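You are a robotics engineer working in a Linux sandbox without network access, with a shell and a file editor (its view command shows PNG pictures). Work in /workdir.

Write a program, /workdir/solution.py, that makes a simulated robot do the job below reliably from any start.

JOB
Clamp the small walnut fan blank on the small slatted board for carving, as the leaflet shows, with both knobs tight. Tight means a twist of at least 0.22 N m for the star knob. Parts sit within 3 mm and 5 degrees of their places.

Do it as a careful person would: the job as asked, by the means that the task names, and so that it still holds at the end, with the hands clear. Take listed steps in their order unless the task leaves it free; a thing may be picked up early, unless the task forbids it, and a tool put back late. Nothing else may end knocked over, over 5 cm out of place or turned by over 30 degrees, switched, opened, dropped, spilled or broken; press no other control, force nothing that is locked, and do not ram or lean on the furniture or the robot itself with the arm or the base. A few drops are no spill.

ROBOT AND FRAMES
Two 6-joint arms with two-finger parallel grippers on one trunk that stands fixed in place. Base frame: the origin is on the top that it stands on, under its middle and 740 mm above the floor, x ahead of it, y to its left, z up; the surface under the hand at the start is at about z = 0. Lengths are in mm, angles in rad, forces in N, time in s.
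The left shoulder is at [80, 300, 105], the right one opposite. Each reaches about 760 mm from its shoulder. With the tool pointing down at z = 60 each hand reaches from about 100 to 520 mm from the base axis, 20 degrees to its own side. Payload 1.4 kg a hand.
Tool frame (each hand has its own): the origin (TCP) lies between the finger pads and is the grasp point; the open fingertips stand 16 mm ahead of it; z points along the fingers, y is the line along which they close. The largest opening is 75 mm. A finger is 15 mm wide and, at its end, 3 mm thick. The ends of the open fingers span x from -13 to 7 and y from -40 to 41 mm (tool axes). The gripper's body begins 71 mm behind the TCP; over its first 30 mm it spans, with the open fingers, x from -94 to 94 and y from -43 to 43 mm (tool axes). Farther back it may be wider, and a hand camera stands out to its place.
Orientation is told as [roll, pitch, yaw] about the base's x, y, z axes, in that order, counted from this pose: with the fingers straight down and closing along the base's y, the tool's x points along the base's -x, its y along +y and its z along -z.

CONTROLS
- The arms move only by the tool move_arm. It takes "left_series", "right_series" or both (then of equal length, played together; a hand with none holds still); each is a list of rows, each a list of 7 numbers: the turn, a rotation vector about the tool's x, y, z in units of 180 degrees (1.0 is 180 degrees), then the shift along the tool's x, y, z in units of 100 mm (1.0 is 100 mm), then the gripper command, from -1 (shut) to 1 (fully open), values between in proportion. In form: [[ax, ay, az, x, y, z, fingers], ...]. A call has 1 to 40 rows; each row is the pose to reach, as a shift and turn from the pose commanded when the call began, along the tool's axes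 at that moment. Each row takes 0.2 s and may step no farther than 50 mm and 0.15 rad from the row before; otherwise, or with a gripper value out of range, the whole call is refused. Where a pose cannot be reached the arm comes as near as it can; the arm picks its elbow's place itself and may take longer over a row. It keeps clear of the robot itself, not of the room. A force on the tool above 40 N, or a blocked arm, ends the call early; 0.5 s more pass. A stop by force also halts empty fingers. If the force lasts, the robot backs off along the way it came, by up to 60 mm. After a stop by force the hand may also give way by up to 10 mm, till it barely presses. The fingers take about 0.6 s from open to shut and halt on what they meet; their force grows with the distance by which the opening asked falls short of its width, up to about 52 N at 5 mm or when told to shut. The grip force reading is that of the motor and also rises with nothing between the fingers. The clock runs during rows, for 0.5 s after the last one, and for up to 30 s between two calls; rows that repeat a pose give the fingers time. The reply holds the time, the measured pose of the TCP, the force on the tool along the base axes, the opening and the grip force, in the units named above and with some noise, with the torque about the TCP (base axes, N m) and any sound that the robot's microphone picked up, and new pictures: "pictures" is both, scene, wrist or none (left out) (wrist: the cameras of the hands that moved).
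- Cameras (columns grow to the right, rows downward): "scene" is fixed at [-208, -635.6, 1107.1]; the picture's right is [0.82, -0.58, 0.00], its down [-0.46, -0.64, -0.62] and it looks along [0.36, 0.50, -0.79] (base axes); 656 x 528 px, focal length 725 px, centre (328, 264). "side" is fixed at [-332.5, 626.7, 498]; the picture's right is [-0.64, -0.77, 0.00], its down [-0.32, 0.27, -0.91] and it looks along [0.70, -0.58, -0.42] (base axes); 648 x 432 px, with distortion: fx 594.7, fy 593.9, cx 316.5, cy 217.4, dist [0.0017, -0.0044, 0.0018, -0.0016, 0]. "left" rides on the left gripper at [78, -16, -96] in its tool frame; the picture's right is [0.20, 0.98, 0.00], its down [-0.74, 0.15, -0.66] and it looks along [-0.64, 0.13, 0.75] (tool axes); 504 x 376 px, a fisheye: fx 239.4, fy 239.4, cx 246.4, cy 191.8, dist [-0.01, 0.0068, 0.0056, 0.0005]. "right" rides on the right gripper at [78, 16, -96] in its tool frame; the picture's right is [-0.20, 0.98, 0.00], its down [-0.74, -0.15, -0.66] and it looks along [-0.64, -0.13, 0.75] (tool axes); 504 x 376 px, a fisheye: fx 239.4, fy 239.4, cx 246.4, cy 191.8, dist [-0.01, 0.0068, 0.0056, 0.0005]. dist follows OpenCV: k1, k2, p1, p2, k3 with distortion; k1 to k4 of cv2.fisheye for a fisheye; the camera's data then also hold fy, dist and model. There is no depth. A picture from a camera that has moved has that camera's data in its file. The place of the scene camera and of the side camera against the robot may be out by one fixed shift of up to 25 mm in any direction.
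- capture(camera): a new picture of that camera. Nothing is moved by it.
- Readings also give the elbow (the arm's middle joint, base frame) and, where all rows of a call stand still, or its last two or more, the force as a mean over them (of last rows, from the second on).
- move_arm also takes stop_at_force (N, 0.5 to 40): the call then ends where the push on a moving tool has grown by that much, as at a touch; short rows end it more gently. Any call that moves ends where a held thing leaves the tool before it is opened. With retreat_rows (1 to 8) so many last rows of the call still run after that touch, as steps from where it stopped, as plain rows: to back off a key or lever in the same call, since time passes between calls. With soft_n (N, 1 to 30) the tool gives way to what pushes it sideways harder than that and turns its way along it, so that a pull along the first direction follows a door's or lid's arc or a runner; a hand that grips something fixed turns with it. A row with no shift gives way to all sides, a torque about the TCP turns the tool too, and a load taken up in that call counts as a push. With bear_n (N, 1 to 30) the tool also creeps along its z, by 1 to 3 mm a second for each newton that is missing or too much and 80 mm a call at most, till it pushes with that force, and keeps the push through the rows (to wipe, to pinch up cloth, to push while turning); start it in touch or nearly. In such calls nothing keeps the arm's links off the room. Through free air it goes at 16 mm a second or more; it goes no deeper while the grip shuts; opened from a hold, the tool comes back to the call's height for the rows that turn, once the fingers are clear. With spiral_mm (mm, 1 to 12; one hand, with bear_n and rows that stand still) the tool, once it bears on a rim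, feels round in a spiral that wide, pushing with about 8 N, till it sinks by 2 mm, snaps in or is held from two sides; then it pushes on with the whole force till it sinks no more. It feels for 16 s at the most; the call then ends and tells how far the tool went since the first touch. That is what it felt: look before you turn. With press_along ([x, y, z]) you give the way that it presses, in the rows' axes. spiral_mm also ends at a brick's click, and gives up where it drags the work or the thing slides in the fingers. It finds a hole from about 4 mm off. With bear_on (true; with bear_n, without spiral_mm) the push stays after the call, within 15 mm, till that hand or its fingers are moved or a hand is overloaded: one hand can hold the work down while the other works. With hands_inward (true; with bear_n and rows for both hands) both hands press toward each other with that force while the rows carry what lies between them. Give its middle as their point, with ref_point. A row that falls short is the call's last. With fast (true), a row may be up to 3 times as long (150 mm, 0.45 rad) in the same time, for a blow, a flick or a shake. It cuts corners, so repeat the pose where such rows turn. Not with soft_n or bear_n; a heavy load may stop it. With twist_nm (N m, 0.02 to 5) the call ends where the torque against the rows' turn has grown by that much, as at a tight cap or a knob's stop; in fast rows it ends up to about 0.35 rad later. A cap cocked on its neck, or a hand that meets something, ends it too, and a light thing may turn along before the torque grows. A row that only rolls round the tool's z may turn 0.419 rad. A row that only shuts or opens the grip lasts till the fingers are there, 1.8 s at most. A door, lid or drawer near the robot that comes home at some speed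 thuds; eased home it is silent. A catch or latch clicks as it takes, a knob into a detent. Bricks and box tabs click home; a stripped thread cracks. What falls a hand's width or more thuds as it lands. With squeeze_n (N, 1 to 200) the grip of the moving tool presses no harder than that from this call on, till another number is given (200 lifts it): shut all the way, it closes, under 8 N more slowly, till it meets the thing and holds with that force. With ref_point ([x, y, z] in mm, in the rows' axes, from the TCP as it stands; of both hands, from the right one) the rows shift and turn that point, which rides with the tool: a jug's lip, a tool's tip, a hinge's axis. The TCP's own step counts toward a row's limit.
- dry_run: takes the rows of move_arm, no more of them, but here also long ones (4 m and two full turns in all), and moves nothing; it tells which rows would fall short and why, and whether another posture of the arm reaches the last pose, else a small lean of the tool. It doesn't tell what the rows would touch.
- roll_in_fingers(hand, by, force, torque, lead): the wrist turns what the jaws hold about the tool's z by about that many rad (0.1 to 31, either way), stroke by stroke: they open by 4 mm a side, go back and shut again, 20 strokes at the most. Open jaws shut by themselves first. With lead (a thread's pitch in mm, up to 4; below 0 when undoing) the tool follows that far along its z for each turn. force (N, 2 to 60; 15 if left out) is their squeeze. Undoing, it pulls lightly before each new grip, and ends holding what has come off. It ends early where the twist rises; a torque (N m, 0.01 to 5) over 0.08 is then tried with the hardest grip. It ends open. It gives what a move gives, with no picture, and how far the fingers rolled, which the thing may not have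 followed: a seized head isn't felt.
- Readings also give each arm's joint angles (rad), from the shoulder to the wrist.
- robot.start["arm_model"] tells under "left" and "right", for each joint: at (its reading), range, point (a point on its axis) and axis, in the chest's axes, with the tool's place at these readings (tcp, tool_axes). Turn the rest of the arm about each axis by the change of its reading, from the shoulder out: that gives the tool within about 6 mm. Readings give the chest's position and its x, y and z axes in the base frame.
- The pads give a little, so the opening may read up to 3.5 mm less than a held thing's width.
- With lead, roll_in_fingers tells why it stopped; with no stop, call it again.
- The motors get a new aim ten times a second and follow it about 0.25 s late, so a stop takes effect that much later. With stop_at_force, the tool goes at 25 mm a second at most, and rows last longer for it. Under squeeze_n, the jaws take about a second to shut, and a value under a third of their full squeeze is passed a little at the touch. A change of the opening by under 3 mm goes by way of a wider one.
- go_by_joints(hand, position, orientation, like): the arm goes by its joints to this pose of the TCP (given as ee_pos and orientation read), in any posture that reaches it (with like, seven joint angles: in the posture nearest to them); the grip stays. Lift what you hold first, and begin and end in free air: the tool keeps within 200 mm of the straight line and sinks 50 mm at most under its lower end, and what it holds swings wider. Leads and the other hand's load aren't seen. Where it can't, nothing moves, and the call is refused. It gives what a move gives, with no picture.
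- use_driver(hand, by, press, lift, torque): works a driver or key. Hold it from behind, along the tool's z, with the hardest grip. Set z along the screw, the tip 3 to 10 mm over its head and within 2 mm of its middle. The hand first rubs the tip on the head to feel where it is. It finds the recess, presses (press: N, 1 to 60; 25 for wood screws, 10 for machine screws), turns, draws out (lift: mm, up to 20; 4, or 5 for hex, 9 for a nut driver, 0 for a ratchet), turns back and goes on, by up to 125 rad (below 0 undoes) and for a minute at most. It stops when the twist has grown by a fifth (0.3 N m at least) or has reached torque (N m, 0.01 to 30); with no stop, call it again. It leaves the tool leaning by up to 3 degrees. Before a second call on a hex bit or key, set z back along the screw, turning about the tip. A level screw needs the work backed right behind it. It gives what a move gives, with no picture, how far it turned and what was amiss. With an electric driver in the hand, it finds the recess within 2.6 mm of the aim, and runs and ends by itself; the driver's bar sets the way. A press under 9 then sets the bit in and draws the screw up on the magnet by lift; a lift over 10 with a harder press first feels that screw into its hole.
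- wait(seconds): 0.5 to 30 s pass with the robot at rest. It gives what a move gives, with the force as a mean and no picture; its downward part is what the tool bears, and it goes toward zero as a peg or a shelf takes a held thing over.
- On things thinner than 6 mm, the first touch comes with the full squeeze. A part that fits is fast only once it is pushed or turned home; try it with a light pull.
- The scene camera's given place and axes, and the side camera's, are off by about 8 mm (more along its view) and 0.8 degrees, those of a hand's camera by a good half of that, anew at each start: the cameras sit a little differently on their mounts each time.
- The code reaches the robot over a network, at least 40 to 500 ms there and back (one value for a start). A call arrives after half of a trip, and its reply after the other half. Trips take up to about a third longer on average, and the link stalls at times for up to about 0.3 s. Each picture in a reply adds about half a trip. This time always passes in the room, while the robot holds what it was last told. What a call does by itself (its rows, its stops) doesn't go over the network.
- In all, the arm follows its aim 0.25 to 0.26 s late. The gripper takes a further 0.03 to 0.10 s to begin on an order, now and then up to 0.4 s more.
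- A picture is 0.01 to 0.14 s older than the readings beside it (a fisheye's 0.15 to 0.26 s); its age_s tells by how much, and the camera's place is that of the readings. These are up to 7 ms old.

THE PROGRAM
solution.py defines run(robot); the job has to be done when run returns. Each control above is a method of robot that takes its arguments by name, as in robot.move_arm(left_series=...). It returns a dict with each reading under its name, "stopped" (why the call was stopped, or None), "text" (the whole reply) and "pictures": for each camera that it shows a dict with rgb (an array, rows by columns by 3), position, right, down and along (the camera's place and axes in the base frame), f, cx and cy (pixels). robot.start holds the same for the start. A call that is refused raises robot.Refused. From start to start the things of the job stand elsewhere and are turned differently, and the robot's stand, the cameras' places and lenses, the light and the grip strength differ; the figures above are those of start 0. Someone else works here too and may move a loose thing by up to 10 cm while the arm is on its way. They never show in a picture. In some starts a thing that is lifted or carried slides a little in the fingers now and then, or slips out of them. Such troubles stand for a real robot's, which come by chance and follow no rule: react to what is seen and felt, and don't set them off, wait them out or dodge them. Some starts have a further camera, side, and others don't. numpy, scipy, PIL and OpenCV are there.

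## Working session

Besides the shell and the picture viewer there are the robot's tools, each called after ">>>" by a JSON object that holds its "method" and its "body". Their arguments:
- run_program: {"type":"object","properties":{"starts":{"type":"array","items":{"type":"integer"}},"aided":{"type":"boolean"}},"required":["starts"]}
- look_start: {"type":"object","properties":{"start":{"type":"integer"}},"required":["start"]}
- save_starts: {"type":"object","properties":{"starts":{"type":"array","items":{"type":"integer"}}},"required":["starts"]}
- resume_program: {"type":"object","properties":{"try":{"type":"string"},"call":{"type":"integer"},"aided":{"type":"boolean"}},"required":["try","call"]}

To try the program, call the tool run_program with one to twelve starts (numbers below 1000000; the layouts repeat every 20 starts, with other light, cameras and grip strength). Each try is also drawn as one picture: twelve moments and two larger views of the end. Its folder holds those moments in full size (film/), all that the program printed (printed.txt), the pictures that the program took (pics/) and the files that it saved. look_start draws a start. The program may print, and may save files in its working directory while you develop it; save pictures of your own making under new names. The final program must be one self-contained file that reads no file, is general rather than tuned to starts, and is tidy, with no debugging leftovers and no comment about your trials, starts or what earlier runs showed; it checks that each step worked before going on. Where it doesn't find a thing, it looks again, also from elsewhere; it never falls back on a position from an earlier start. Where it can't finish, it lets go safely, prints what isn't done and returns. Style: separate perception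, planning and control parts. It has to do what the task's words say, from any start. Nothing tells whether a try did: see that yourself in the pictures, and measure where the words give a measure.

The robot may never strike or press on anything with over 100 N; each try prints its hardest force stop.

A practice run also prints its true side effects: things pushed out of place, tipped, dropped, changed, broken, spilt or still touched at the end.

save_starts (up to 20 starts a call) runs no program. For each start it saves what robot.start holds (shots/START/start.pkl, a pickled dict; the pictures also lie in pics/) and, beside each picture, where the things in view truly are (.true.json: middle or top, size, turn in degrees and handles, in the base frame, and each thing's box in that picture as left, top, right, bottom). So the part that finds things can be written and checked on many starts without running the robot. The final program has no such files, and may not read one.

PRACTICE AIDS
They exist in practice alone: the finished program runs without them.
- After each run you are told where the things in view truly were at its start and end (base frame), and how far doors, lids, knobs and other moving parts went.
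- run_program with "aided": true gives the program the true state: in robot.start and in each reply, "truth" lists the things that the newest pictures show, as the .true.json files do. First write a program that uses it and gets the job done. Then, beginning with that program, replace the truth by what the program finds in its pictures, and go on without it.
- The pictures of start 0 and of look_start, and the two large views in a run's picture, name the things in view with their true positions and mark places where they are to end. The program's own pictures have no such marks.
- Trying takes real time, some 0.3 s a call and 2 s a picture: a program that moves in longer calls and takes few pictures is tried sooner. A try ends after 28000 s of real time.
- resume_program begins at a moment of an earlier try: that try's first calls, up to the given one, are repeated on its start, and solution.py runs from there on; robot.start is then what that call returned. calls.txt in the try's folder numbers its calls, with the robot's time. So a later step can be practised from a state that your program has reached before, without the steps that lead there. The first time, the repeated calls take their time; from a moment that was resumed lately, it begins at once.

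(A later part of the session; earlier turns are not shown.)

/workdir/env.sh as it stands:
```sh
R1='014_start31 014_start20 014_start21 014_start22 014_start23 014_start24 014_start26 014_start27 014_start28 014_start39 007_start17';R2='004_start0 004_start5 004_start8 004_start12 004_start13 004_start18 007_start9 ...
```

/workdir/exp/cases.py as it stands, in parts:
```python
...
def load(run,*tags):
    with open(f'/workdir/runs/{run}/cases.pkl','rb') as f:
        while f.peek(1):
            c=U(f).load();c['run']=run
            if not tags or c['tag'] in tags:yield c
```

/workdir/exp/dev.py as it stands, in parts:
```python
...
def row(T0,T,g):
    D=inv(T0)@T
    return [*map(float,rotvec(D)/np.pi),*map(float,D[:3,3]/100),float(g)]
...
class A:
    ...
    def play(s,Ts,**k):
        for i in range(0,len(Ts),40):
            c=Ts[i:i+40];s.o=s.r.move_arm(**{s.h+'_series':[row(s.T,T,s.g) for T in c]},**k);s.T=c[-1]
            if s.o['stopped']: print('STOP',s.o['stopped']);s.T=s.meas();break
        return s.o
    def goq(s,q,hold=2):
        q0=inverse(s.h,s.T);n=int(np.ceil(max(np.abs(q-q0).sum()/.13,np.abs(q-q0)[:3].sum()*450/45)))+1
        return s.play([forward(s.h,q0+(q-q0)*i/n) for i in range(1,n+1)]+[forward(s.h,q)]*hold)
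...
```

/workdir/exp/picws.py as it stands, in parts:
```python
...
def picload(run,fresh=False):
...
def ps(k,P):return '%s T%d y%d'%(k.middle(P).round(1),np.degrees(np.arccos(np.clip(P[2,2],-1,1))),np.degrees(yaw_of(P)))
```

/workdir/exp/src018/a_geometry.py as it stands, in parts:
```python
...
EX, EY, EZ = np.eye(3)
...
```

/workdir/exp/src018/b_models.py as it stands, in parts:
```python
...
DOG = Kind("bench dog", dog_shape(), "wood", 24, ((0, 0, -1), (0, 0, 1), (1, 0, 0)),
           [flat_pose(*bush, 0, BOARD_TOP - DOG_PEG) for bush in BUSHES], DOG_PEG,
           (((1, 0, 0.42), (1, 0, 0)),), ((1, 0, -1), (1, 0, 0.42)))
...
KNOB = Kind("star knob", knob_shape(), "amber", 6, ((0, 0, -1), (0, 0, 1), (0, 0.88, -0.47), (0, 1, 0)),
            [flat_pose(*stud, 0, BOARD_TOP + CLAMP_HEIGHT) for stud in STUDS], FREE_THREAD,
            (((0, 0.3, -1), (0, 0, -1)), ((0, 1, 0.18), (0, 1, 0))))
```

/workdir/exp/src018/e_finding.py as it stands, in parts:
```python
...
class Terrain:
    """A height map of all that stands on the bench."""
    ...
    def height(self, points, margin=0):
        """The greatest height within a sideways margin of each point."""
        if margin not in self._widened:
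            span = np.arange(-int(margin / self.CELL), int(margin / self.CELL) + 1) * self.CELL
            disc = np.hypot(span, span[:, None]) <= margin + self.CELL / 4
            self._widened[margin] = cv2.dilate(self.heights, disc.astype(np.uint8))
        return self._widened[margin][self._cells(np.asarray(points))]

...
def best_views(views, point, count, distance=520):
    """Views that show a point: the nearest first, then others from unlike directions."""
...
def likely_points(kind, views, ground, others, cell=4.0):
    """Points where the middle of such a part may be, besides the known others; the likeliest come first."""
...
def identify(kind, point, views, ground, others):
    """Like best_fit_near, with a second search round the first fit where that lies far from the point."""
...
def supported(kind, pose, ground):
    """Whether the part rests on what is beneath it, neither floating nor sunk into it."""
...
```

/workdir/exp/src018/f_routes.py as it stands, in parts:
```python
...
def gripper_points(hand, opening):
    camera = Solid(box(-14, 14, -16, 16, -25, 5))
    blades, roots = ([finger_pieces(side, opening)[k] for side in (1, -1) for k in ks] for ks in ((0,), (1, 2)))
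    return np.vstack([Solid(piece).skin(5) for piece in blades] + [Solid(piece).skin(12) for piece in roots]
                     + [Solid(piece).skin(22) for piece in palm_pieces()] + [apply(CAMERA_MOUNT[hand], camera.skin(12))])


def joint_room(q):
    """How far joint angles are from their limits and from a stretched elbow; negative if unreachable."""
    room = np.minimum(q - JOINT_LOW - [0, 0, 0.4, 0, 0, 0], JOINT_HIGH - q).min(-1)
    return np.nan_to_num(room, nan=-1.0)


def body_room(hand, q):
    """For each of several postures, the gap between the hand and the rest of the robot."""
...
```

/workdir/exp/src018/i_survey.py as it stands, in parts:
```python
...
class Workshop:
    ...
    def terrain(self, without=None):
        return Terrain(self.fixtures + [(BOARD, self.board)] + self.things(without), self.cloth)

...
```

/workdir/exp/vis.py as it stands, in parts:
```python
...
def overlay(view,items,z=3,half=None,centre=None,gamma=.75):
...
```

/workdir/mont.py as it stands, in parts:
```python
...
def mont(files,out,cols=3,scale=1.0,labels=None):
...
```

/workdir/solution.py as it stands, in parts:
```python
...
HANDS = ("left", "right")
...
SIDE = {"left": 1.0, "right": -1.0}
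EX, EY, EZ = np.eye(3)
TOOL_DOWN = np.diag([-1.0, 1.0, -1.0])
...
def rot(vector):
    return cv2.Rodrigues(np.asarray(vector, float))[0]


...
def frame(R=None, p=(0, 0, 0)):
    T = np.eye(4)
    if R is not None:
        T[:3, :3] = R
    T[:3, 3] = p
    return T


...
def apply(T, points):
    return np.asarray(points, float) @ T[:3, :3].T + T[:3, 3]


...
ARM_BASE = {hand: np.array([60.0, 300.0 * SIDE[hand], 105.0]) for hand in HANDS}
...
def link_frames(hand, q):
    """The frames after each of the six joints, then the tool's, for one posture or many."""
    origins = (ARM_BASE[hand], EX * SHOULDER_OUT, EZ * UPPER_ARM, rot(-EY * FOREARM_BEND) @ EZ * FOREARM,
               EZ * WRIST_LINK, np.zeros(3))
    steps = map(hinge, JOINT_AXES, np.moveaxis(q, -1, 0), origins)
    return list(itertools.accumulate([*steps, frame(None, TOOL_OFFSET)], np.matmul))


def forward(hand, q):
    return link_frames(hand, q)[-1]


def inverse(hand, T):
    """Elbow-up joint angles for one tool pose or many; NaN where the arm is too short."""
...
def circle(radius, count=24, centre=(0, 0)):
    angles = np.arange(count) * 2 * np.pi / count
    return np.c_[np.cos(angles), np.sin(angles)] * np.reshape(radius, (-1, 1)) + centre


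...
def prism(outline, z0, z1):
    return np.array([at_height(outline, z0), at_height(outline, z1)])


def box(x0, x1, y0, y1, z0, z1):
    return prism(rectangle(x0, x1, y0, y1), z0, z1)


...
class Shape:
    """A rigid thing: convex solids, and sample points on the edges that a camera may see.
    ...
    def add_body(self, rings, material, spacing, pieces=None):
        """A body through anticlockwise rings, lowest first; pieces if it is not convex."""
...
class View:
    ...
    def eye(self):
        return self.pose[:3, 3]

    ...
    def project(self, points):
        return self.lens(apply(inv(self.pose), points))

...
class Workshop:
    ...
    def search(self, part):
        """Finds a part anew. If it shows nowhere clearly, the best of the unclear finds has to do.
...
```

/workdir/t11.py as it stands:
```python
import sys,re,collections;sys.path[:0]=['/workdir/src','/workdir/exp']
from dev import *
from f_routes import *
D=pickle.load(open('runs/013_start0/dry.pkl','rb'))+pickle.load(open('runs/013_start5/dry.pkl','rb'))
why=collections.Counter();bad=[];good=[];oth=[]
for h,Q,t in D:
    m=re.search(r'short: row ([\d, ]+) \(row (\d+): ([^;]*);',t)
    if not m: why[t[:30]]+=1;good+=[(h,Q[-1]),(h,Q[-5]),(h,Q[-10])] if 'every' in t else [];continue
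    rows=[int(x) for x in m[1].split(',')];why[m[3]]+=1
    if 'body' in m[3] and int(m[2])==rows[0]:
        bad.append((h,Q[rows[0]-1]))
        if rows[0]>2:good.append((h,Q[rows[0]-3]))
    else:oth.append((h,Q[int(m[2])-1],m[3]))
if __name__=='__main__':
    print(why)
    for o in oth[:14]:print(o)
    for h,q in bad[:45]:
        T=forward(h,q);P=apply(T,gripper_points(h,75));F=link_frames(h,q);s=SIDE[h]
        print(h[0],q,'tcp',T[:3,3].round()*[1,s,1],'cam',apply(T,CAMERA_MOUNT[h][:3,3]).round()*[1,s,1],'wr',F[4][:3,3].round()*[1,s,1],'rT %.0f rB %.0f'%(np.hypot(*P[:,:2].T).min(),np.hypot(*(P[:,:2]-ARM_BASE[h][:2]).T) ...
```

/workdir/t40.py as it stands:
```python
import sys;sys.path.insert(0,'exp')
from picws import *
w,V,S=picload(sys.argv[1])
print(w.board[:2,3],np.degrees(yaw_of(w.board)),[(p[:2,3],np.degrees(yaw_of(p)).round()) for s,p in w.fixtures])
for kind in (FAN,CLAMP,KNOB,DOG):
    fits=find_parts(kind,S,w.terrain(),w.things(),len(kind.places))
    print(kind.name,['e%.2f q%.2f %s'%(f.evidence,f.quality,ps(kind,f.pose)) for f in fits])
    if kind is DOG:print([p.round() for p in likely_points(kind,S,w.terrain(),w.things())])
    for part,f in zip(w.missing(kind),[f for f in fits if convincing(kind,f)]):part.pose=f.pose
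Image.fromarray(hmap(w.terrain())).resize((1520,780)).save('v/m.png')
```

View /workdir/v/m.png

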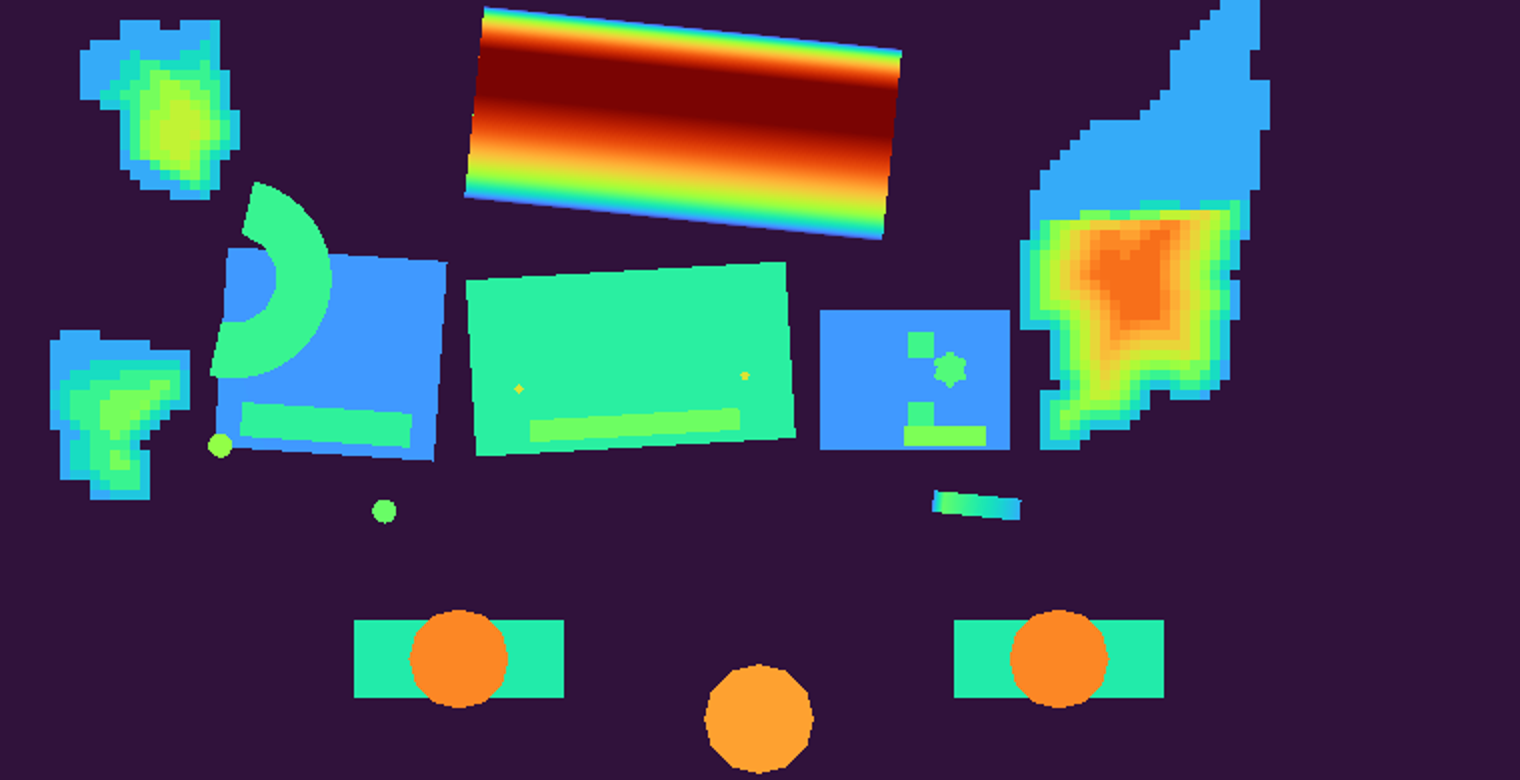

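```bash
cd /workdir && sed -i '/if kind is DOG:print/d' t40.py && cat > t41.py <<'EOF'
import sys;sys.path.insert(0,'exp')
from picws import *
w,V,S=picload('019_start102')
g=w.terrain()
print([p.round().tolist() for p in likely_points(KNOB,S,g,[])[:10]])
p=np.array([215,-54,13.])
f=identify(KNOB,p,S,g,[]);print(f.evidence,f.quality,ps(KNOB,f.pose),supported(KNOB,f.pose,g))
print('cloth at',[g.height(p) for p in likely_points(KNOB,S,g,[])[:10]])
p2=np.array([202,482,19.])
f2=identify(DOG,p2,S,g,[]);print(f2.evidence,f2.quality,ps(DOG,f2.pose),supported(DOG,f2.pose,g))
ims=[overlay(v,[(KNOB.shape,f.pose)],3,40) for v in best_views(S,p,4)]+[overlay(v,[(DOG.shape,f2.pose)],3,40) for v in best_views(S,p2,4)]
p3=np.array([112,317,12.]);W=[v for v in V if v.i in (405,408,412,415)]
f3=identify(DOG,p3,W,Terrain(),[]);print(f3.evidence,f3.quality,ps(DOG,f3.pose),supported(DOG,f3.pose,g))
ims+=[overlay(v,[(DOG.shape,f3.pose)],3,40) for v in W]
mont(ims,'v/m.png',4)
EOF
. ./env.sh; python3 t41.py
```

```text
[[348.0, -192.0, 30.0], [608.0, 520.0, 16.0], [596.0, 564.0, 44.0], [620.0, 588.0, 30.0], [560.0, 512.0, 30.0], [636.0, 616.0, 16.0], [584.0, 488.0, 44.0], [216.0, -52.0, 16.0], [576.0, 604.0, 30.0], [556.0, 584.0, 44.0]]
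0.5159984711737351 0.6944211790484707 [214.  -53.5  11.8] T0 y33 True
cloth at [np.float32(7.9683056), np.float32(15.0), np.float32(60.0), np.float32(50.0), np.float32(0.0), np.float32(30.0), np.float32(0.0), np.float32(0.0), np.float32(50.0), np.float32(47.434166)]
0.27619315330128485 0.5663120118110377 [203.  480.1  14.8] T42 y-113 True
0.5518743529340572 0.7644607754818449 [112.5 319.   14.2] T89 y-169 False
```

View /workdir/v/m.png

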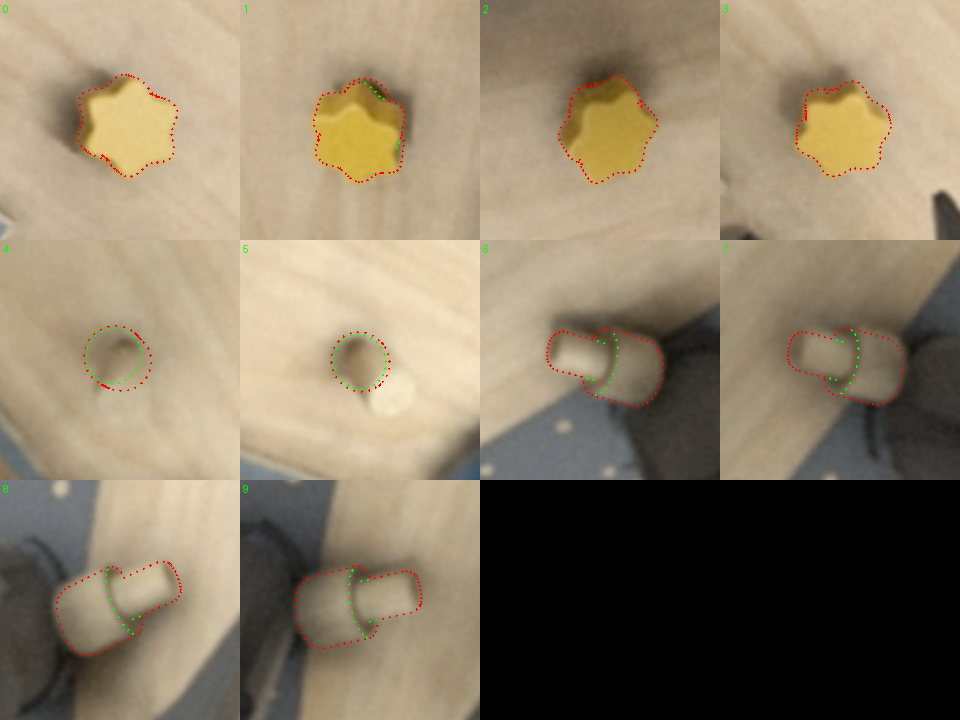

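```bash
cd /workdir; cat runs/013*/solution.py | head -60; cat t13.py | head -50; ls runs/013*; cat > t42.py <<'EOF'
import sys;sys.path.insert(0,'exp')
from picws import *
w,V,S=picload('019_start102')
sh=Shape().add_body(box(24,96,200,400,0,2),'wood',3).add_body(box(24,96,264,336,2,20),'wood',3).add_body(prism(circle(33,24,(60,300)),20,67),'wood',3)
p=np.array([70,300,20.])
W=[v for v in V if v.i in (405,412,415,420,423,408)]
mont([overlay(v,[(sh,np.eye(4))],2.5,100,v.project(p),.45) for v in W],'v/m.png',3)
EOF
. ./env.sh; python3 t42.py
```

```text
import sys;sys.path.insert(0,'/workdir/exp')
from e3 import run
import sys;sys.path.insert(0,'/workdir/exp')
from e3 import run
from t12 import *
keep=dg.min((0,2))<130;Fg=Fg[keep];Qg=Qg[keep];print(len(Fg))
F=np.concatenate([Fb,Fg]);y=np.r_[np.ones(len(Fb)),-np.ones(len(Fg))];Q=np.concatenate([Qb,Qg])
def model(p):
    S=np.array([[p[0],p[1],p[2]],[p[0],-p[1],p[2]],[p[4],p[5],p[6]],[p[4],-p[5],p[6]],[p[8],p[9],p[10]],[p[8],-p[9],p[10]],[-44,0,-130],[-44,0,-175],[p[12],p[13],p[14]]])
    r=np.array([p[3],p[3],p[7],p[7],p[11],p[11],p[16],p[17],p[15],p[18]])
    P=np.concatenate([np.einsum('nij,kj->nki',F[:,-1,:3,:3],S)+F[:,-1,None,:3,3],F[:,3,None,:3,3]],1)
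    o=p[19:];A=np.array
    ob=[(A([o[0],0,-50.]),A([o[0],0,o[1]]),o[2]),(A([o[0],0,70.]),A([o[3],0,600.]),o[4]),(A([60,300,-50.]),F[:,0,None,:3]@A([o[5],0,o[6],1]),o[7]),(F[:,1,None,:3,3],F[:,2,None,:3,3],o[8]),(A([60,-300,-50.]),A([75,-306,105.]),o[7]),
        (A([60,300-o[9],o[10]]),A([60,300+o[9],o[10]]),o[11]),(A([60,-300-o[9],o[10]]),A([60,-300+o[9],o[10]]),o[11])]
    return np.array([seg(P,a,b)-r-R for a,b,R in ob])
p0=np.array([0,40,5,12, -15,45,-35,25, -70,40,-60,25, 84,-16,-104,26, 35,40,35, 0,45,55,-200,28,10,-10,60,30,80,0,35.])
def loss(p,w):
    d=model(p);m=d.min((0,2));d=m-2*np.log(np.exp(-(d-m[:,None])/2).sum((0,2)))
    return (np.where(y>0,w,1)*np.logaddexp(0,y*d/2.5)).sum()+(((p-p0)/12)**2).sum()/2
p=minimize(loss,p0,args=(3,),method='L-BFGS-B',options=dict(maxiter=60,eps=1e-4)).x;print(p[:19].round(),p[19:].round())
d=model(p);m=d.min((0,2))
print('bad',np.percentile(m[y>0],[0,5,25,50,75,95,99,100]),'good',np.percentile(m[y<0],[0,.2,1,3,5,10]))
for i in np.argsort(-m*(y>0))[:8]:print(round(m[i]),tuple(map(int,np.unravel_index(d[:,i].argmin(),d[:,i].shape))),Q[i],F[i,-1,:3,3].round())
print(collections.Counter([tuple(map(int,np.unravel_index(d[:,i].argmin(),d[:,i].shape))) for i in range(len(Qb))]))
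runs/013_start0:
calls.txt
dry.pkl
film
film.png
pics
printed.txt
solution.py

runs/013_start5:
calls.txt
dry.pkl
film
film.png
pics
printed.txt
solution.py
```

View /workdir/v/m.png

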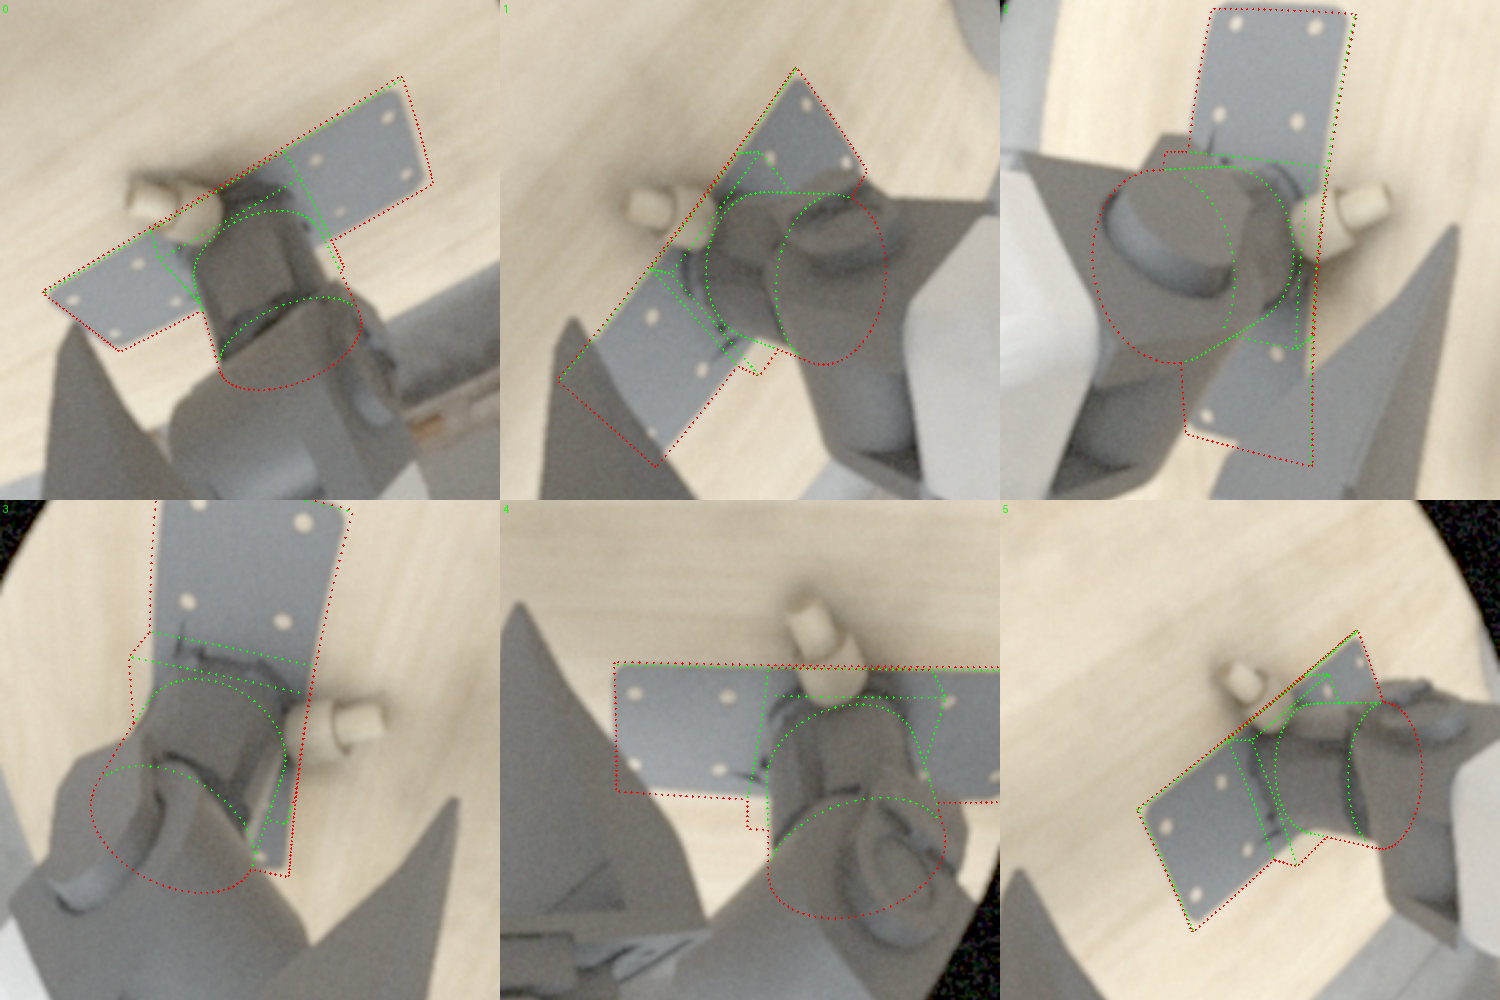

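```bash
cd /workdir && cat exp/e3.py; cat t12.py | head -30; python3 - <<'EOF'
import pickle
d=pickle.load(open('/workdir/runs/013_start0/dry.pkl','rb'))
print(len(d),type(d[0]),[type(x) for x in d[0]])
import collections
n=0
for e in d:
    t=[x for x in e if isinstance(x,(str,dict))][0]
    t=t if isinstance(t,str) else t['text']
    if 'body' in t and n<3:print(t[:700]);n+=1
EOF
```

```text
import sys;sys.path[:0]=['/workdir/src','/workdir/exp']
from dev import *
from f_routes import joint_room
def run(robot):
    rng=np.random.default_rng(int(abs(robot.start['left_ee_pos'][0])*100));out=[]
    arms={h:A(robot,h) for h in HANDS}
    for h,a in arms.items():a.goq(np.array([.4*SIDE[h],-.3,1.5,1.4,0,0]),0)
    t0=time.time()
    while len(out)<900 and time.time()-t0<600:
        h=HANDS[len(out)%2];a=arms[h]
        p=np.array([rng.uniform(40,300),SIDE[h]*rng.uniform(-250,560),rng.uniform(10,170)])
        ax=rng.uniform(0,6.28);R=rot(np.array([np.cos(ax),np.sin(ax),0])*rng.uniform(0,1.25))@rot(EZ*rng.uniform(0,6.28))@TOOL_DOWN
        q=inverse(h,frame(R,p))
        if joint_room(q)<.02:continue
        q0=inverse(h,a.T);Q=np.linspace(q0,q,41)[1:]
        try:o=robot.dry_run(**{h+'_series':[row(a.T,forward(h,x),1) for x in Q]})
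        except robot.Refused as e:o={'text':'REFUSED '+str(e)}
        out.append((h,Q,o['text']))
    pickle.dump(out,open('dry.pkl','wb'))
    print(len(out),time.time()-t0)
    for _,_,t in out[:6]:print(t[:400])
from t11 import *
from scipy.optimize import minimize
def seg(P,a,b):
    d=b-a;t=np.clip(((P-a)*d).sum(-1)/(d*d).sum(-1),0,1);return np.linalg.norm(P-a-t[...,None]*d,axis=-1)
M=np.array([-1,1,1,1,-1,-1])
def prep(L):
    Q=np.array([q if h=='left' else q*M for h,q in L]);F=np.array([link_frames('left',q) for q in Q]);return Q,F
Qb,Fb=prep(bad);Qg,Fg=prep(good)
S0=np.array([[0,40,8,10],[0,-40,8,10],[-15,48,-30,22],[-15,-48,-30,22],[-70,45,-55,25],[-70,-45,-55,25],[-15,0,-70,35],[-44,0,-110,35],[-44,0,-165,40],[-110,0,-165,35],[84,-16,-104,24]],float)
def dist(F,S):
    P=np.einsum('nij,kj->nki',F[:,-1,:3,:3],S[:,:3])+F[:,-1,None,:3,3]
    P=np.concatenate([P,F[:,3,None,:3,3]],1);r=np.r_[S[:,3],35]
    ob=[(np.array([0,0,-50.]),np.array([0,0,45.])),(np.array([0,0,70.]),np.array([-200,0,600.])),(np.array([60,300,-50.]),np.array([60,300,90.])),(F[:,1,None,:3,3],F[:,2,None,:3,3]),(np.array([70,-300,-50.]),np.array([70,-300,110.]))]
    return np.array([seg(P,a,b)-r for a,b in ob])
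db,dg=dist(Fb,S0),dist(Fg,S0)
def loss(R,w=4):
    b=(db.min(2)-R[:,None]).min(0);g=(dg.min(2)-R[:,None]).min(0)
    return w*np.logaddexp(0,b/3).sum()+np.logaddexp(0,-g/3).sum()
if __name__=='__main__':
  for w in (1,10):
    R=minimize(loss,[55,30,50,45,50],args=(w,),method='Powell').x;print(R)
    b=(db-R[:,None,None]);g=(dg-R[:,None,None])
    print('bad',np.percentile(b.min((0,2)),[0,5,25,50,75,95,99,100]),'good',np.percentile(g.min((0,2)),[0,.2,1,3,5,10]))
  for i in np.argsort(-b.min((0,2)))[:14]:print(round(b[:,i].min()),np.unravel_index(b[:,i].argmin(),b[:,i].shape),Qb[i],Fb[i,-1,:3,3].round())
  print(collections.Counter([tuple(map(int,np.unravel_index(b[:,i].argmin(),b[:,i].shape))) for i in range(len(Qb))]))
  for i in np.argsort(g.min((0,2)))[:8]:print(round(g[:,i].min()),np.unravel_index(g[:,i].argmin(),g[:,i].shape),Qg[i],Fg[i,-1,:3,3].round())
900 <class 'tuple'> [<class 'str'>, <class 'numpy.ndarray'>, <class 'str'>]
```

```bash
cd /workdir && cat t11.py; cat > exp/e5.py <<'EOF'
import sys;sys.path[:0]=['/workdir/src','/workdir/exp']
from dev import *
from f_routes import joint_room,body_room
def run(robot):
    rng=np.random.default_rng(int(abs(robot.start['left_ee_pos'][0])*100));out=[]
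    arms={h:A(robot,h) for h in HANDS}
    for h,a in arms.items():a.goq(np.array([.4*SIDE[h],-.3,1.5,1.4,0,0]),0)
    C=[]
    while len(C)<220:
        h=HANDS[len(C)%2];a=arms[h]
        if rng.random()<.75:
            p=np.array([70,SIDE[h]*rng.uniform(170,430),rng.uniform(10,30)]);d=rot(EZ*rng.normal()*.3)@EX
        else:
            d=rot(EZ*SIDE[h]*rng.uniform(-.5,1))@EX;p=d*40+EZ*rng.uniform(10,30)
        ax=rng.uniform(0,6.28);R=rot(np.array([np.cos(ax),np.sin(ax),0])*rng.uniform(0,1.1))@rot(EZ*rng.uniform(0,6.28))@TOOL_DOWN
        if abs(R[2,1])>.35:continue
        Q=inverse(h,np.array([frame(R,p+d*s) for s in np.linspace(130,0,33)]))
        n=int(np.cumprod(joint_room(Q)>.02).sum())
        if n<20 or body_room(h,Q[:1])[0]<15 or body_room(h,Q[:13]).min()<0:continue
        Q=np.vstack([np.linspace(inverse(h,a.T),Q[0],9)[1:-1],Q[:n]])
        if body_room(h,Q[:8]).min()>12:C.append((h,Q))
    for actual,asked,cases in ((1,1,C),(1,-.36,C[:30]),(-.36,-.36,C)):
        for a in arms.values():a.g=actual;a.play([a.T]*5)
        for k,(h,Q) in enumerate(cases):
            try:o=robot.dry_run(**{h+'_series':[row(arms[h].T,forward(h,x),asked) for x in Q]})
            except robot.Refused as e:o={'text':'REFUSED '+str(e)}
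            out.append((k,actual,asked,h,Q,o['text']))
    pickle.dump(out,open('dry.pkl','wb'))
    for o in out[:2]:print(o[-1][:400])
EOF
cp solution.py exp/solution019.py; printf "import sys;sys.path.insert(0,'/workdir/exp')\nfrom e5 import run\n" > solution.py
```

```text
import sys,re,collections;sys.path[:0]=['/workdir/src','/workdir/exp']
from dev import *
from f_routes import *
D=pickle.load(open('runs/013_start0/dry.pkl','rb'))+pickle.load(open('runs/013_start5/dry.pkl','rb'))
why=collections.Counter();bad=[];good=[];oth=[]
for h,Q,t in D:
    m=re.search(r'short: row ([\d, ]+) \(row (\d+): ([^;]*);',t)
    if not m: why[t[:30]]+=1;good+=[(h,Q[-1]),(h,Q[-5]),(h,Q[-10])] if 'every' in t else [];continue
    rows=[int(x) for x in m[1].split(',')];why[m[3]]+=1
    if 'body' in m[3] and int(m[2])==rows[0]:
        bad.append((h,Q[rows[0]-1]))
        if rows[0]>2:good.append((h,Q[rows[0]-3]))
    else:oth.append((h,Q[int(m[2])-1],m[3]))
if __name__=='__main__':
    print(why)
    for o in oth[:14]:print(o)
    for h,q in bad[:45]:
        T=forward(h,q);P=apply(T,gripper_points(h,75));F=link_frames(h,q);s=SIDE[h]
        print(h[0],q,'tcp',T[:3,3].round()*[1,s,1],'cam',apply(T,CAMERA_MOUNT[h][:3,3]).round()*[1,s,1],'wr',F[4][:3,3].round()*[1,s,1],'rT %.0f rB %.0f'%(np.hypot(*P[:,:2].T).min(),np.hypot(*(P[:,:2]-ARM_BASE[h][:2]).T).min()))
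```

>>> {"method": "run_program", "body": {"starts": [0,5], "aided": true}}

```text
start 0: the program ran to its end; ended at 95 s after 480 calls; force stops 0; side effects: none; picture: runs/020_start0/film.png
truly, at the start (base frame, mm): small slatted board middle [350.0, 30.0, 34.0], turned -90.0 degrees; small walnut fan blank middle [398.0, 320.0, 20.0], turned -90.0 degrees; pine bench dog middle [247.0, 252.0, 19.0], turned 138.0 degrees; pine bench dog middle [194.0, 375.0, 19.0], turned -38.0 degrees; pine bench dog middle [216.0, 134.0, 19.0], turned -46.0 degrees; hold-down clamp middle [400.0, -305.0, 20.0], turned 156.0 degrees; hold-down clamp middle [202.0, -174.0, 8.0], turned 168.0 degrees; star knob middle [233.0, -318.0, 13.0], turned 64.0 degrees; star knob middle [382.0, -228.0, 22.0], turned -114.0 degrees; blank board middle [360.0, 320.0, 14.0], turned -90.0 degrees; clamp board middle [353.0, -259.0, 16.0], turned -92.0 degrees; green t-shirt middle [408.0, -460.0, 44.0], its own corners (two of the hem, then the upper outer ends) [[400.0, -366.0, 3.0], [427.0, -470.0, 2.0], [279.0, -379.0, 12.0], [467.0, -391.0, 1.0]], the middle of its top edge [376.0, -570.0, 4.0], 12% lying open; blue duster middle [284.0, 524.0, 15.0], its own corners [[260.0, 517.0, 6.0], [215.0, 492.0, 1.0], [394.0, 495.0, 1.0], [390.0, 620.0, 1.0]], 35% lying open; yellow duster middle [601.0, 471.0, 17.0], its own corners [[516.0, 501.0, 1.0], [499.0, 463.0, 1.0], [676.0, 467.0, 1.0], [649.0, 538.0, 3.0]], 29% lying open; clamping leaflet middle [600.0, 76.0, 133.0], turned -89.0 degrees
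truly, at the end (base frame, mm): small slatted board middle [350.0, 30.0, 34.0], turned -90.0 degrees; small walnut fan blank middle [398.0, 320.0, 20.0], turned -90.0 degrees; pine bench dog middle [247.0, 252.0, 19.0], turned 138.0 degrees; pine bench dog middle [194.0, 375.0, 19.0], turned -38.0 degrees; pine bench dog middle [216.0, 134.0, 19.0], turned -46.0 degrees; hold-down clamp middle [400.0, -305.0, 20.0], turned 156.0 degrees; hold-down clamp middle [202.0, -174.0, 8.0], turned 168.0 degrees; star knob middle [233.0, -318.0, 13.0], turned 64.0 degrees; star knob middle [382.0, -228.0, 22.0], turned -114.0 degrees; green t-shirt middle [408.0, -460.0, 44.0], its own corners (two of the hem, then the upper outer ends) [[400.0, -366.0, 3.0], [427.0, -470.0, 2.0], [279.0, -379.0, 12.0], [467.0, -391.0, 1.0]], the middle of its top edge [376.0, -570.0, 4.0], 12% lying open; blank board middle [360.0, 320.0, 14.0], turned -90.0 degrees; blue duster middle [284.0, 524.0, 15.0], its own corners [[260.0, 517.0, 6.0], [215.0, 492.0, 1.0], [394.0, 495.0, 1.0], [390.0, 620.0, 1.0]], 35% lying open; clamp board middle [353.0, -259.0, 16.0], turned -92.0 degrees; yellow duster middle [601.0, 471.0, 17.0], its own corners [[516.0, 501.0, 1.0], [499.0, 463.0, 1.0], [676.0, 467.0, 1.0], [649.0, 538.0, 3.0]], 29% lying open
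left hand would fall short: row 26, 27, 28, 29, 30, 31, 32, 33, 34, 35, 36, 37, 38, 39, 40 (row 26: the arm would meet the robot's body; short by 3.0 mm and 0.0 rad; no clear posture reaches the last pose from here)
right hand would fall short: row 22, 23, 24, 25, 26, 27, 28, 29, 30, 31, 32, 33, 34, 35, 36, 37, 38, 39, 40 (row 22: the arm would meet the robot's body; short by 3.0 mm and 0.0 rad; no clear posture reaches the last pose from here)

start 5: the program ran to its end; ended at 163 s after 480 calls; force stops 0; side effects: none; picture: runs/020_start5/film.png
truly, at the start (base frame, mm): small slatted board middle [350.0, 30.0, 34.0], turned -90.0 degrees; small walnut fan blank middle [398.0, 320.0, 20.0], turned -90.0 degrees; pine bench dog middle [171.0, 218.0, 12.0], turned 138.0 degrees; pine bench dog middle [217.0, 131.0, 19.0], turned -124.0 degrees; pine bench dog middle [214.0, 48.0, 19.0], turned -34.0 degrees; hold-down clamp middle [198.0, -194.0, 8.0], turned -151.0 degrees; hold-down clamp middle [472.0, -114.0, 8.0], turned 97.0 degrees; star knob middle [218.0, -307.0, 13.0], turned 161.0 degrees; star knob middle [401.0, -202.0, 22.0], turned -6.0 degrees; blank board middle [360.0, 320.0, 14.0], turned -90.0 degrees; clamp board middle [356.0, -254.0, 16.0], turned -86.0 degrees; green t-shirt middle [408.0, -460.0, 44.0], its own corners (two of the hem, then the upper outer ends) [[400.0, -366.0, 3.0], [427.0, -470.0, 2.0], [279.0, -379.0, 12.0], [467.0, -391.0, 1.0]], the middle of its top edge [376.0, -570.0, 4.0], 12% lying open; clamping leaflet middle [605.0, 156.0, 133.0], turned -91.0 degrees; blue duster middle [284.0, 524.0, 15.0], its own corners [[260.0, 517.0, 6.0], [215.0, 492.0, 1.0], [394.0, 495.0, 1.0],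 [390.0, 620.0, 1.0]], 35% lying open; yellow duster middle [601.0, 471.0, 17.0], its own corners [[516.0, 501.0, 1.0], [499.0, 463.0, 1.0], [676.0, 467.0, 1.0], [649.0, 538.0, 3.0]], 29% lying open; folded green t-shirt middle [474.0, -384.0, -271.0], turned -89.0 degrees
truly, at the end (base frame, mm): small slatted board middle [350.0, 30.0, 34.0], turned -90.0 degrees; small walnut fan blank middle [398.0, 320.0, 20.0], turned -90.0 degrees; pine bench dog middle [171.0, 218.0, 12.0], turned 138.0 degrees; pine bench dog middle [217.0, 131.0, 19.0], turned -124.0 degrees; pine bench dog middle [214.0, 48.0, 19.0], turned -34.0 degrees; hold-down clamp middle [198.0, -194.0, 8.0], turned -151.0 degrees; hold-down clamp middle [472.0, -114.0, 8.0], turned 97.0 degrees; star knob middle [218.0, -307.0, 13.0], turned 161.0 degrees; star knob middle [401.0, -202.0, 22.0], turned -6.0 degrees; green t-shirt middle [408.0, -460.0, 44.0], its own corners (two of the hem, then the upper outer ends) [[400.0, -366.0, 3.0], [427.0, -470.0, 2.0], [279.0, -379.0, 12.0], [467.0, -391.0, 1.0]], the middle of its top edge [376.0, -570.0, 4.0], 12% lying open; blank board middle [360.0, 320.0, 14.0], turned -90.0 degrees; blue duster middle [284.0, 524.0, 15.0], its own corners [[260.0, 517.0, 6.0], [215.0, 492.0, 1.0], [394.0, 495.0, 1.0], [390.0, 620.0, 1.0]], 35% lying open; clamp board middle [356.0, -254.0, 16.0], turned -86.0 degrees; yellow duster middle [601.0, 471.0, 17.0], its own corners [[516.0, 501.0, 1.0], [499.0, 463.0, 1.0], [676.0, 467.0, 1.0], [649.0, 538.0, 3.0]], 29% lying open; clamping leaflet middle [605.0, 156.0, 133.0], turned -91.0 degrees
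left hand would fall short: row 24, 25, 26, 27, 28, 29, 30, 31, 32, 33, 34, 35, 36, 37, 38, 39, 40 (row 24: the arm would meet the robot's body; short by 4.0 mm and 0.0 rad; no clear posture reaches the last pose from here)
right hand would fall short: row 28, 29, 30, 31, 32, 33, 34, 35 (row 28: the arm would meet the robot's body; short by 4.0 mm and 0.0 rad; no clear posture reaches the last pose from here)
```

```bash
cd /workdir && cp exp/solution019.py solution.py && cat > t43.py <<'EOF'
import sys,re,collections;sys.path[:0]=['/workdir/src','/workdir/exp']
from dev import *
from f_routes import *
R={}
for s in (0,5):
    for k,act,ask,h,Q,t in pickle.load(open(f'runs/020_start{s}/dry.pkl','rb')):
        m=re.search(r'short: row ([\d, ]+) \(row (\d+): ([^;]*);',t)
        n=int(m[1].split(',')[0])-1 if m and 'body' in m[3] else None
        R.setdefault((s,k),dict(h=h,Q=Q))[act,ask]=n
if __name__=='__main__':
    print(collections.Counter(r[1,1]==r[1,-.36] for r in R.values() if (1,-.36) in r),collections.Counter((r[-.36,-.36] or 99)-(r[1,1] or 99) for r in R.values()).most_common(12))
    for key,op in (((1,1),75),((-.36,-.36),24)):
        B=[(r['h'],r['Q'][r[key]]) for r in R.values() if r[key] and r[key]>8]
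        print(key,len(B),'body_room at first bad',np.percentile([body_room(h,q[None])[0] for h,q in B],[0,5,25,50,75,95,100]))
        for h,q in B[:22] if op==24 else []:
            T=forward(h,q);P=apply(T,gripper_points(h,op));s=SIDE[h];F=link_frames(h,q)
            i=np.hypot(*(P[:,:2]-ARM_BASE[h][:2]).T).argmin()
            print(h[0],'tcp',T[:3,3].round()*[1,s,1],'z',T[:3,2]*[1,s,1],'x',T[:3,0]*[1,s,1],'br %.0f'%body_room(h,q[None])[0],'nearest',P[i].round()*[1,s,1])
EOF
. ./env.sh; python3 t43.py
```

```text
Counter({True: 60}) [(0, 112), (6, 63), (4, 43), (5, 39), (3, 30), (1, 30), (-1, 23), (2, 23), (-2, 17), (7, 16), (8, 11), (-3, 9)]
(1, 1) 422 body_room at first bad [-45.4  -21.18 -13.69  -9.25  -4.62   1.89   9.73]
(-0.36, -0.36) 421 body_room at first bad [-43.89 -36.46 -25.98 -17.43  -9.5    0.54   9.73]
l tcp [114. 375.  18.] z [-0.23 -0.43 -0.87] x [-0.4  -0.77  0.49] br -21 nearest [101. 332. 162.]
r tcp [127. 243.  27.] z [-0.16 -0.06 -0.99] x [-0.9  -0.39  0.17] br -20 nearest [110. 284.  84.]
r tcp [ 98. 404.  19.] z [-0.18 -0.03 -0.98] x [-0.98 -0.11  0.18] br -8 nearest [ 43. 366. 154.]
l tcp [118. 199.  17.] z [-0.26  0.05 -0.96] x [ 0.72  0.67 -0.16] br -24 nearest [111. 235.  79.]
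r tcp [122. 206.  21.] z [-0.18 -0.05 -0.98] x [ 0.6   0.79 -0.15] br -24 nearest [103. 243.  79.]
l tcp [ 63. -27.  30.] z [-0.57  0.01 -0.82] x [-0.76 -0.38  0.52] br -16 nearest [154.  50.  36.]
l tcp [ 67. -12.  27.] z [-0.76 -0.39 -0.52] x [ 0.45  0.26 -0.85] br -19 nearest [177.  87.  -6.]
r tcp [67. 58. 13.] z [-0.19  0.02 -0.98] x [-0.87 -0.47  0.16] br -12 nearest [140. 141.  57.]
l tcp [151. 264.  24.] z [-0.39  0.25 -0.89] x [-0.49  0.76  0.42] br 1 nearest [112. 295. 166.]
r tcp [55. 14. 28.] z [-0.39  0.06 -0.92] x [-0.84 -0.44  0.32] br -2 nearest [139.  91.  59.]
l tcp [ 59. -14.  12.] z [-0.31 -0.17 -0.94] x [-0.95 -0.01  0.31] br -14 nearest [72. 43. 85.]
r tcp [110. 208.  24.] z [-0.12  0.11 -0.99] x [-0.96 -0.26  0.09] br -13 nearest [ 97. 242.  86.]
l tcp [84. -9. 29.] z [-0.04 -0.03 -1.  ] x [-0.86  0.51  0.02] br -16 nearest [ -9.  43. 136.]
r tcp [47. -9. 11.] z [-0.51 -0.25 -0.82] x [-0.82 -0.16  0.55] br -21 nearest [98. 58. 59.]
l tcp [76. -8. 20.] z [ 0.06 -0.05 -1.  ] x [-0.37  0.93 -0.06] br -30 nearest [ 22.  95. 117.]
r tcp [102. 385.  18.] z [-0.78  0.19 -0.6 ] x [-0.48  0.44  0.76] br -31 nearest [110. 351.  52.]
l tcp [106. 193.  13.] z [-0.19 -0.19 -0.96] x [-0.96 -0.16  0.22] br -8 nearest [104. 250.  87.]
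r tcp [63. 15. 12.] z [-0.59 -0.5  -0.63] x [ 0.61  0.24 -0.76] br -27 nearest [136. 127. 164.]
l tcp [ 70. 417.  25.] z [-0.23 -0.33 -0.92] x [ 0.32 -0.92  0.25] br -9 nearest [121. 363. 121.]
r tcp [142. 404.  11.] z [-0.33  0.06 -0.94] x [-0.69 -0.7   0.2 ] br -5 nearest [107. 315. 129.]
l tcp [104. 386.  21.] z [-0.68  0.26 -0.68] x [-0.62  0.28  0.73] br -25 nearest [ 98. 355. 169.]
r tcp [102. 211.  18.] z [-0.03 -0.01 -1.  ] x [-0.92  0.4   0.02] br 1 nearest [ 45. 238. 122.]
```

```bash
cd /workdir && cat > t44.py <<'EOF'
import t11,t43
from t43 import *
from scipy.optimize import minimize
M=np.array([-1,1,1,1,-1,-1]);A=np.array
L=[(h,q,75,1) for h,q in t11.bad]+[(h,q,75,-1) for h,q in t11.good]
for r in R.values():
    for key,op in (((1,1),75),((-.36,-.36),24)):
        n=r[key]
        if n is None:L.append((r['h'],r['Q'][-1],op,-1))
        elif n>8:L+=[(r['h'],r['Q'][n],op,1),(r['h'],r['Q'][n-2],op,-1)]
Q=A([q if h=='left' else q*M for h,q,_,_ in L]);op=A([l[2] for l in L]);y=A([l[3] for l in L]);new=np.arange(len(y))>=len(t11.bad)+len(t11.good)
k=(y>0)|(body_room('left',Q)<25);Q,op,y,new=Q[k],op[k],y[k],new[k];print(len(Q),(y>0).sum())
F=np.stack(link_frames('left',Q),1)
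def seg(P,a,b):
    d=b-a;t=np.clip(((P-a)*d).sum(-1)/(d*d).sum(-1),0,1);return np.linalg.norm(P-a-t[...,None]*d,axis=-1)
def model(p):
    fing=p[:12].reshape(3,4);palm=p[12:20].reshape(2,4);one=p[20:28].reshape(2,4)
    S=np.vstack([fing,fing*[1,-1,1,1],palm,palm*[1,-1,1,1],one]);mv=np.r_[1,1,1,-1,-1,-1,np.zeros(6)]
    C=S[None,:,:3]+(op[:,None]/2*mv)[...,None]*EY
    P=np.concatenate([np.einsum('nij,nkj->nki',F[:,-1,:3,:3],C)+F[:,-1,None,:3,3],F[:,3,None,:3,3]],1);r=np.r_[S[:,3],p[28]]
    o=p[29:]
    ob=[(A([o[0],0,0.]),A([o[0],0,o[1]]),o[2]),(A([o[0],0,o[1]]),A([o[3],0,600.]),o[4]),(A([60,300,-50.]),F[:,1,None,:3,3],o[5]),(F[:,1,None,:3,3],F[:,2,None,:3,3],o[6]),(A([60,-300,-50.]),A([78,-308,105.]),o[5]),
        (A([60,300-o[7],o[8]]),A([60,300+o[7],o[8]]),o[9]),(A([60,-300-o[7],o[8]]),A([60,-300+o[7],o[8]]),o[9])]
    return A([seg(P,a,b)-r-R for a,b,R in ob])
p0=A([0,2,8,7, -10,6,-18,16, -15,8,-48,24,  -15,14,-65,25, -68,14,-60,42,  82,-18,-105,18, -44,0,-175,27, 53,  5,58,48,-175,33,45,38,71,10,42.])
def loss(p,w):
    d=model(p);m=d.min((0,2));d=m-1*np.log(np.exp(-(d-m[:,None])/1).sum((0,2)))
    e=np.logaddexp(0,y*d/2.5)
    return (np.where(y>0,w*e,np.log1p(e/3)*3)).sum()+(((p-p0)/15)**2).sum()/2
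p=minimize(loss,p0,args=(2,),method='L-BFGS-B',options=dict(maxiter=110,eps=1e-4)).x;print(p[:28].reshape(-1,4).round(),p[28:].round())
d=model(p.round());m=d.min((0,2))
for nm,s in (('old',~new),('new75',new&(op==75)),('new24',op==24)):
    print(nm,'bad',np.percentile(m[s&(y>0)],[0,5,25,50,75,95,99,100]),'good',np.percentile(m[s&(y<0)],[0,1,5,25,50]))
for i in np.argsort(-m*(y>0))[:6]:print(round(m[i]),op[i],tuple(map(int,np.unravel_index(d[:,i].argmin(),d[:,i].shape))),Q[i],F[i,-1,:3,3].round())
for i in np.argsort(m*(y<0))[:6]:print(round(m[i]),op[i],tuple(map(int,np.unravel_index(d[:,i].argmin(),d[:,i].shape))),Q[i],F[i,-1,:3,3].round())
print(collections.Counter([int(d[:,i].min(0).argmin()) for i in np.flatnonzero(y>0)]),collections.Counter([int(d[:,i].min(1).argmin()) for i in np.flatnonzero(y>0)]))
EOF
. ./env.sh; time python3 t44.py
```

```text
2790 1199
[[  -4.   -0.   -1.   10.]
 [  -4.    5.  -33.   13.]
 [  -6.   16.  -64.   13.]
 [ -14.   19.  -75.   24.]
 [ -81.   19.  -58.   43.]
 [  85.  -19. -104.   17.]
 [ -35.    3. -175.   27.]] [  63.    5.   48.   49. -128.   21.   49.   39.   70.   45.   46.]
old bad [-49.38 -24.26 -10.85  -6.85  -3.52   2.74  20.76  63.56] good [-27.61 -16.84  -6.13   2.74   8.11]
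new75 bad [-34.6  -12.51  -6.95  -4.77  -3.12  -0.21   3.29   6.29] good [-52.52 -16.15  -7.59  -0.56   1.93]
new24 bad [-30.86 -13.73  -6.82  -4.93  -3.32  -0.73   2.23   6.29] good [-43.31 -19.34  -9.19  -0.42   1.68]
64 75 (1, 9) [-1.12 -0.    1.94  0.76  1.05  1.49] [103. -68. 160.]
48 75 (6, 7) [-1.27  0.59  1.4   1.2   0.67  1.46] [ 111. -101.   50.]
44 75 (0, 9) [-0.97  0.14  2.32  0.24  0.96  1.79] [166. -56.  33.]
26 75 (2, 5) [-0.89 -0.89  2.39  1.28  0.42  1.94] [135. 159. 128.]
16 75 (0, 3) [-1.14  0.    2.13  1.01  1.12  1.67] [ 52.   6. 102.]
14 75 (0, 9) [-1.42  0.17  2.5  -0.66  0.19  1.55] [ 140. -144.   70.]
-53 75 (5, 3) [-1.52 -0.36  2.54  1.25  0.22  1.39] [ 70. 215.  29.]
-43 24 (5, 3) [-1.52 -0.36  2.54  1.25  0.22  1.39] [ 70. 215.  29.]
-38 75 (0, 0) [-1.13  0.25  2.75 -0.46  0.88 -1.92] [ 38. -13.  12.]
-28 75 (6, 10) [-1.38  0.73  1.3   0.79 -0.4  -1.43] [ 182. -200.   13.]
-27 75 (1, 9) [-1.41 -0.17  2.48  0.48  0.48  0.7 ] [48. 49. 14.]
-23 75 (5, 9) [ 0.47 -0.97  2.75  1.17 -1.03  1.66] [ 58. 484. 143.]
Counter({10: 255, 1: 204, 4: 184, 0: 172, 3: 148, 9: 79, 2: 46, 5: 40, 7: 34, 12: 19, 6: 15, 11: 2, 8: 1}) Counter({5: 415, 0: 289, 2: 271, 3: 107, 1: 105, 6: 12})
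real	2m42.179s
user	2m41.918s
sys	0m0.127s
```

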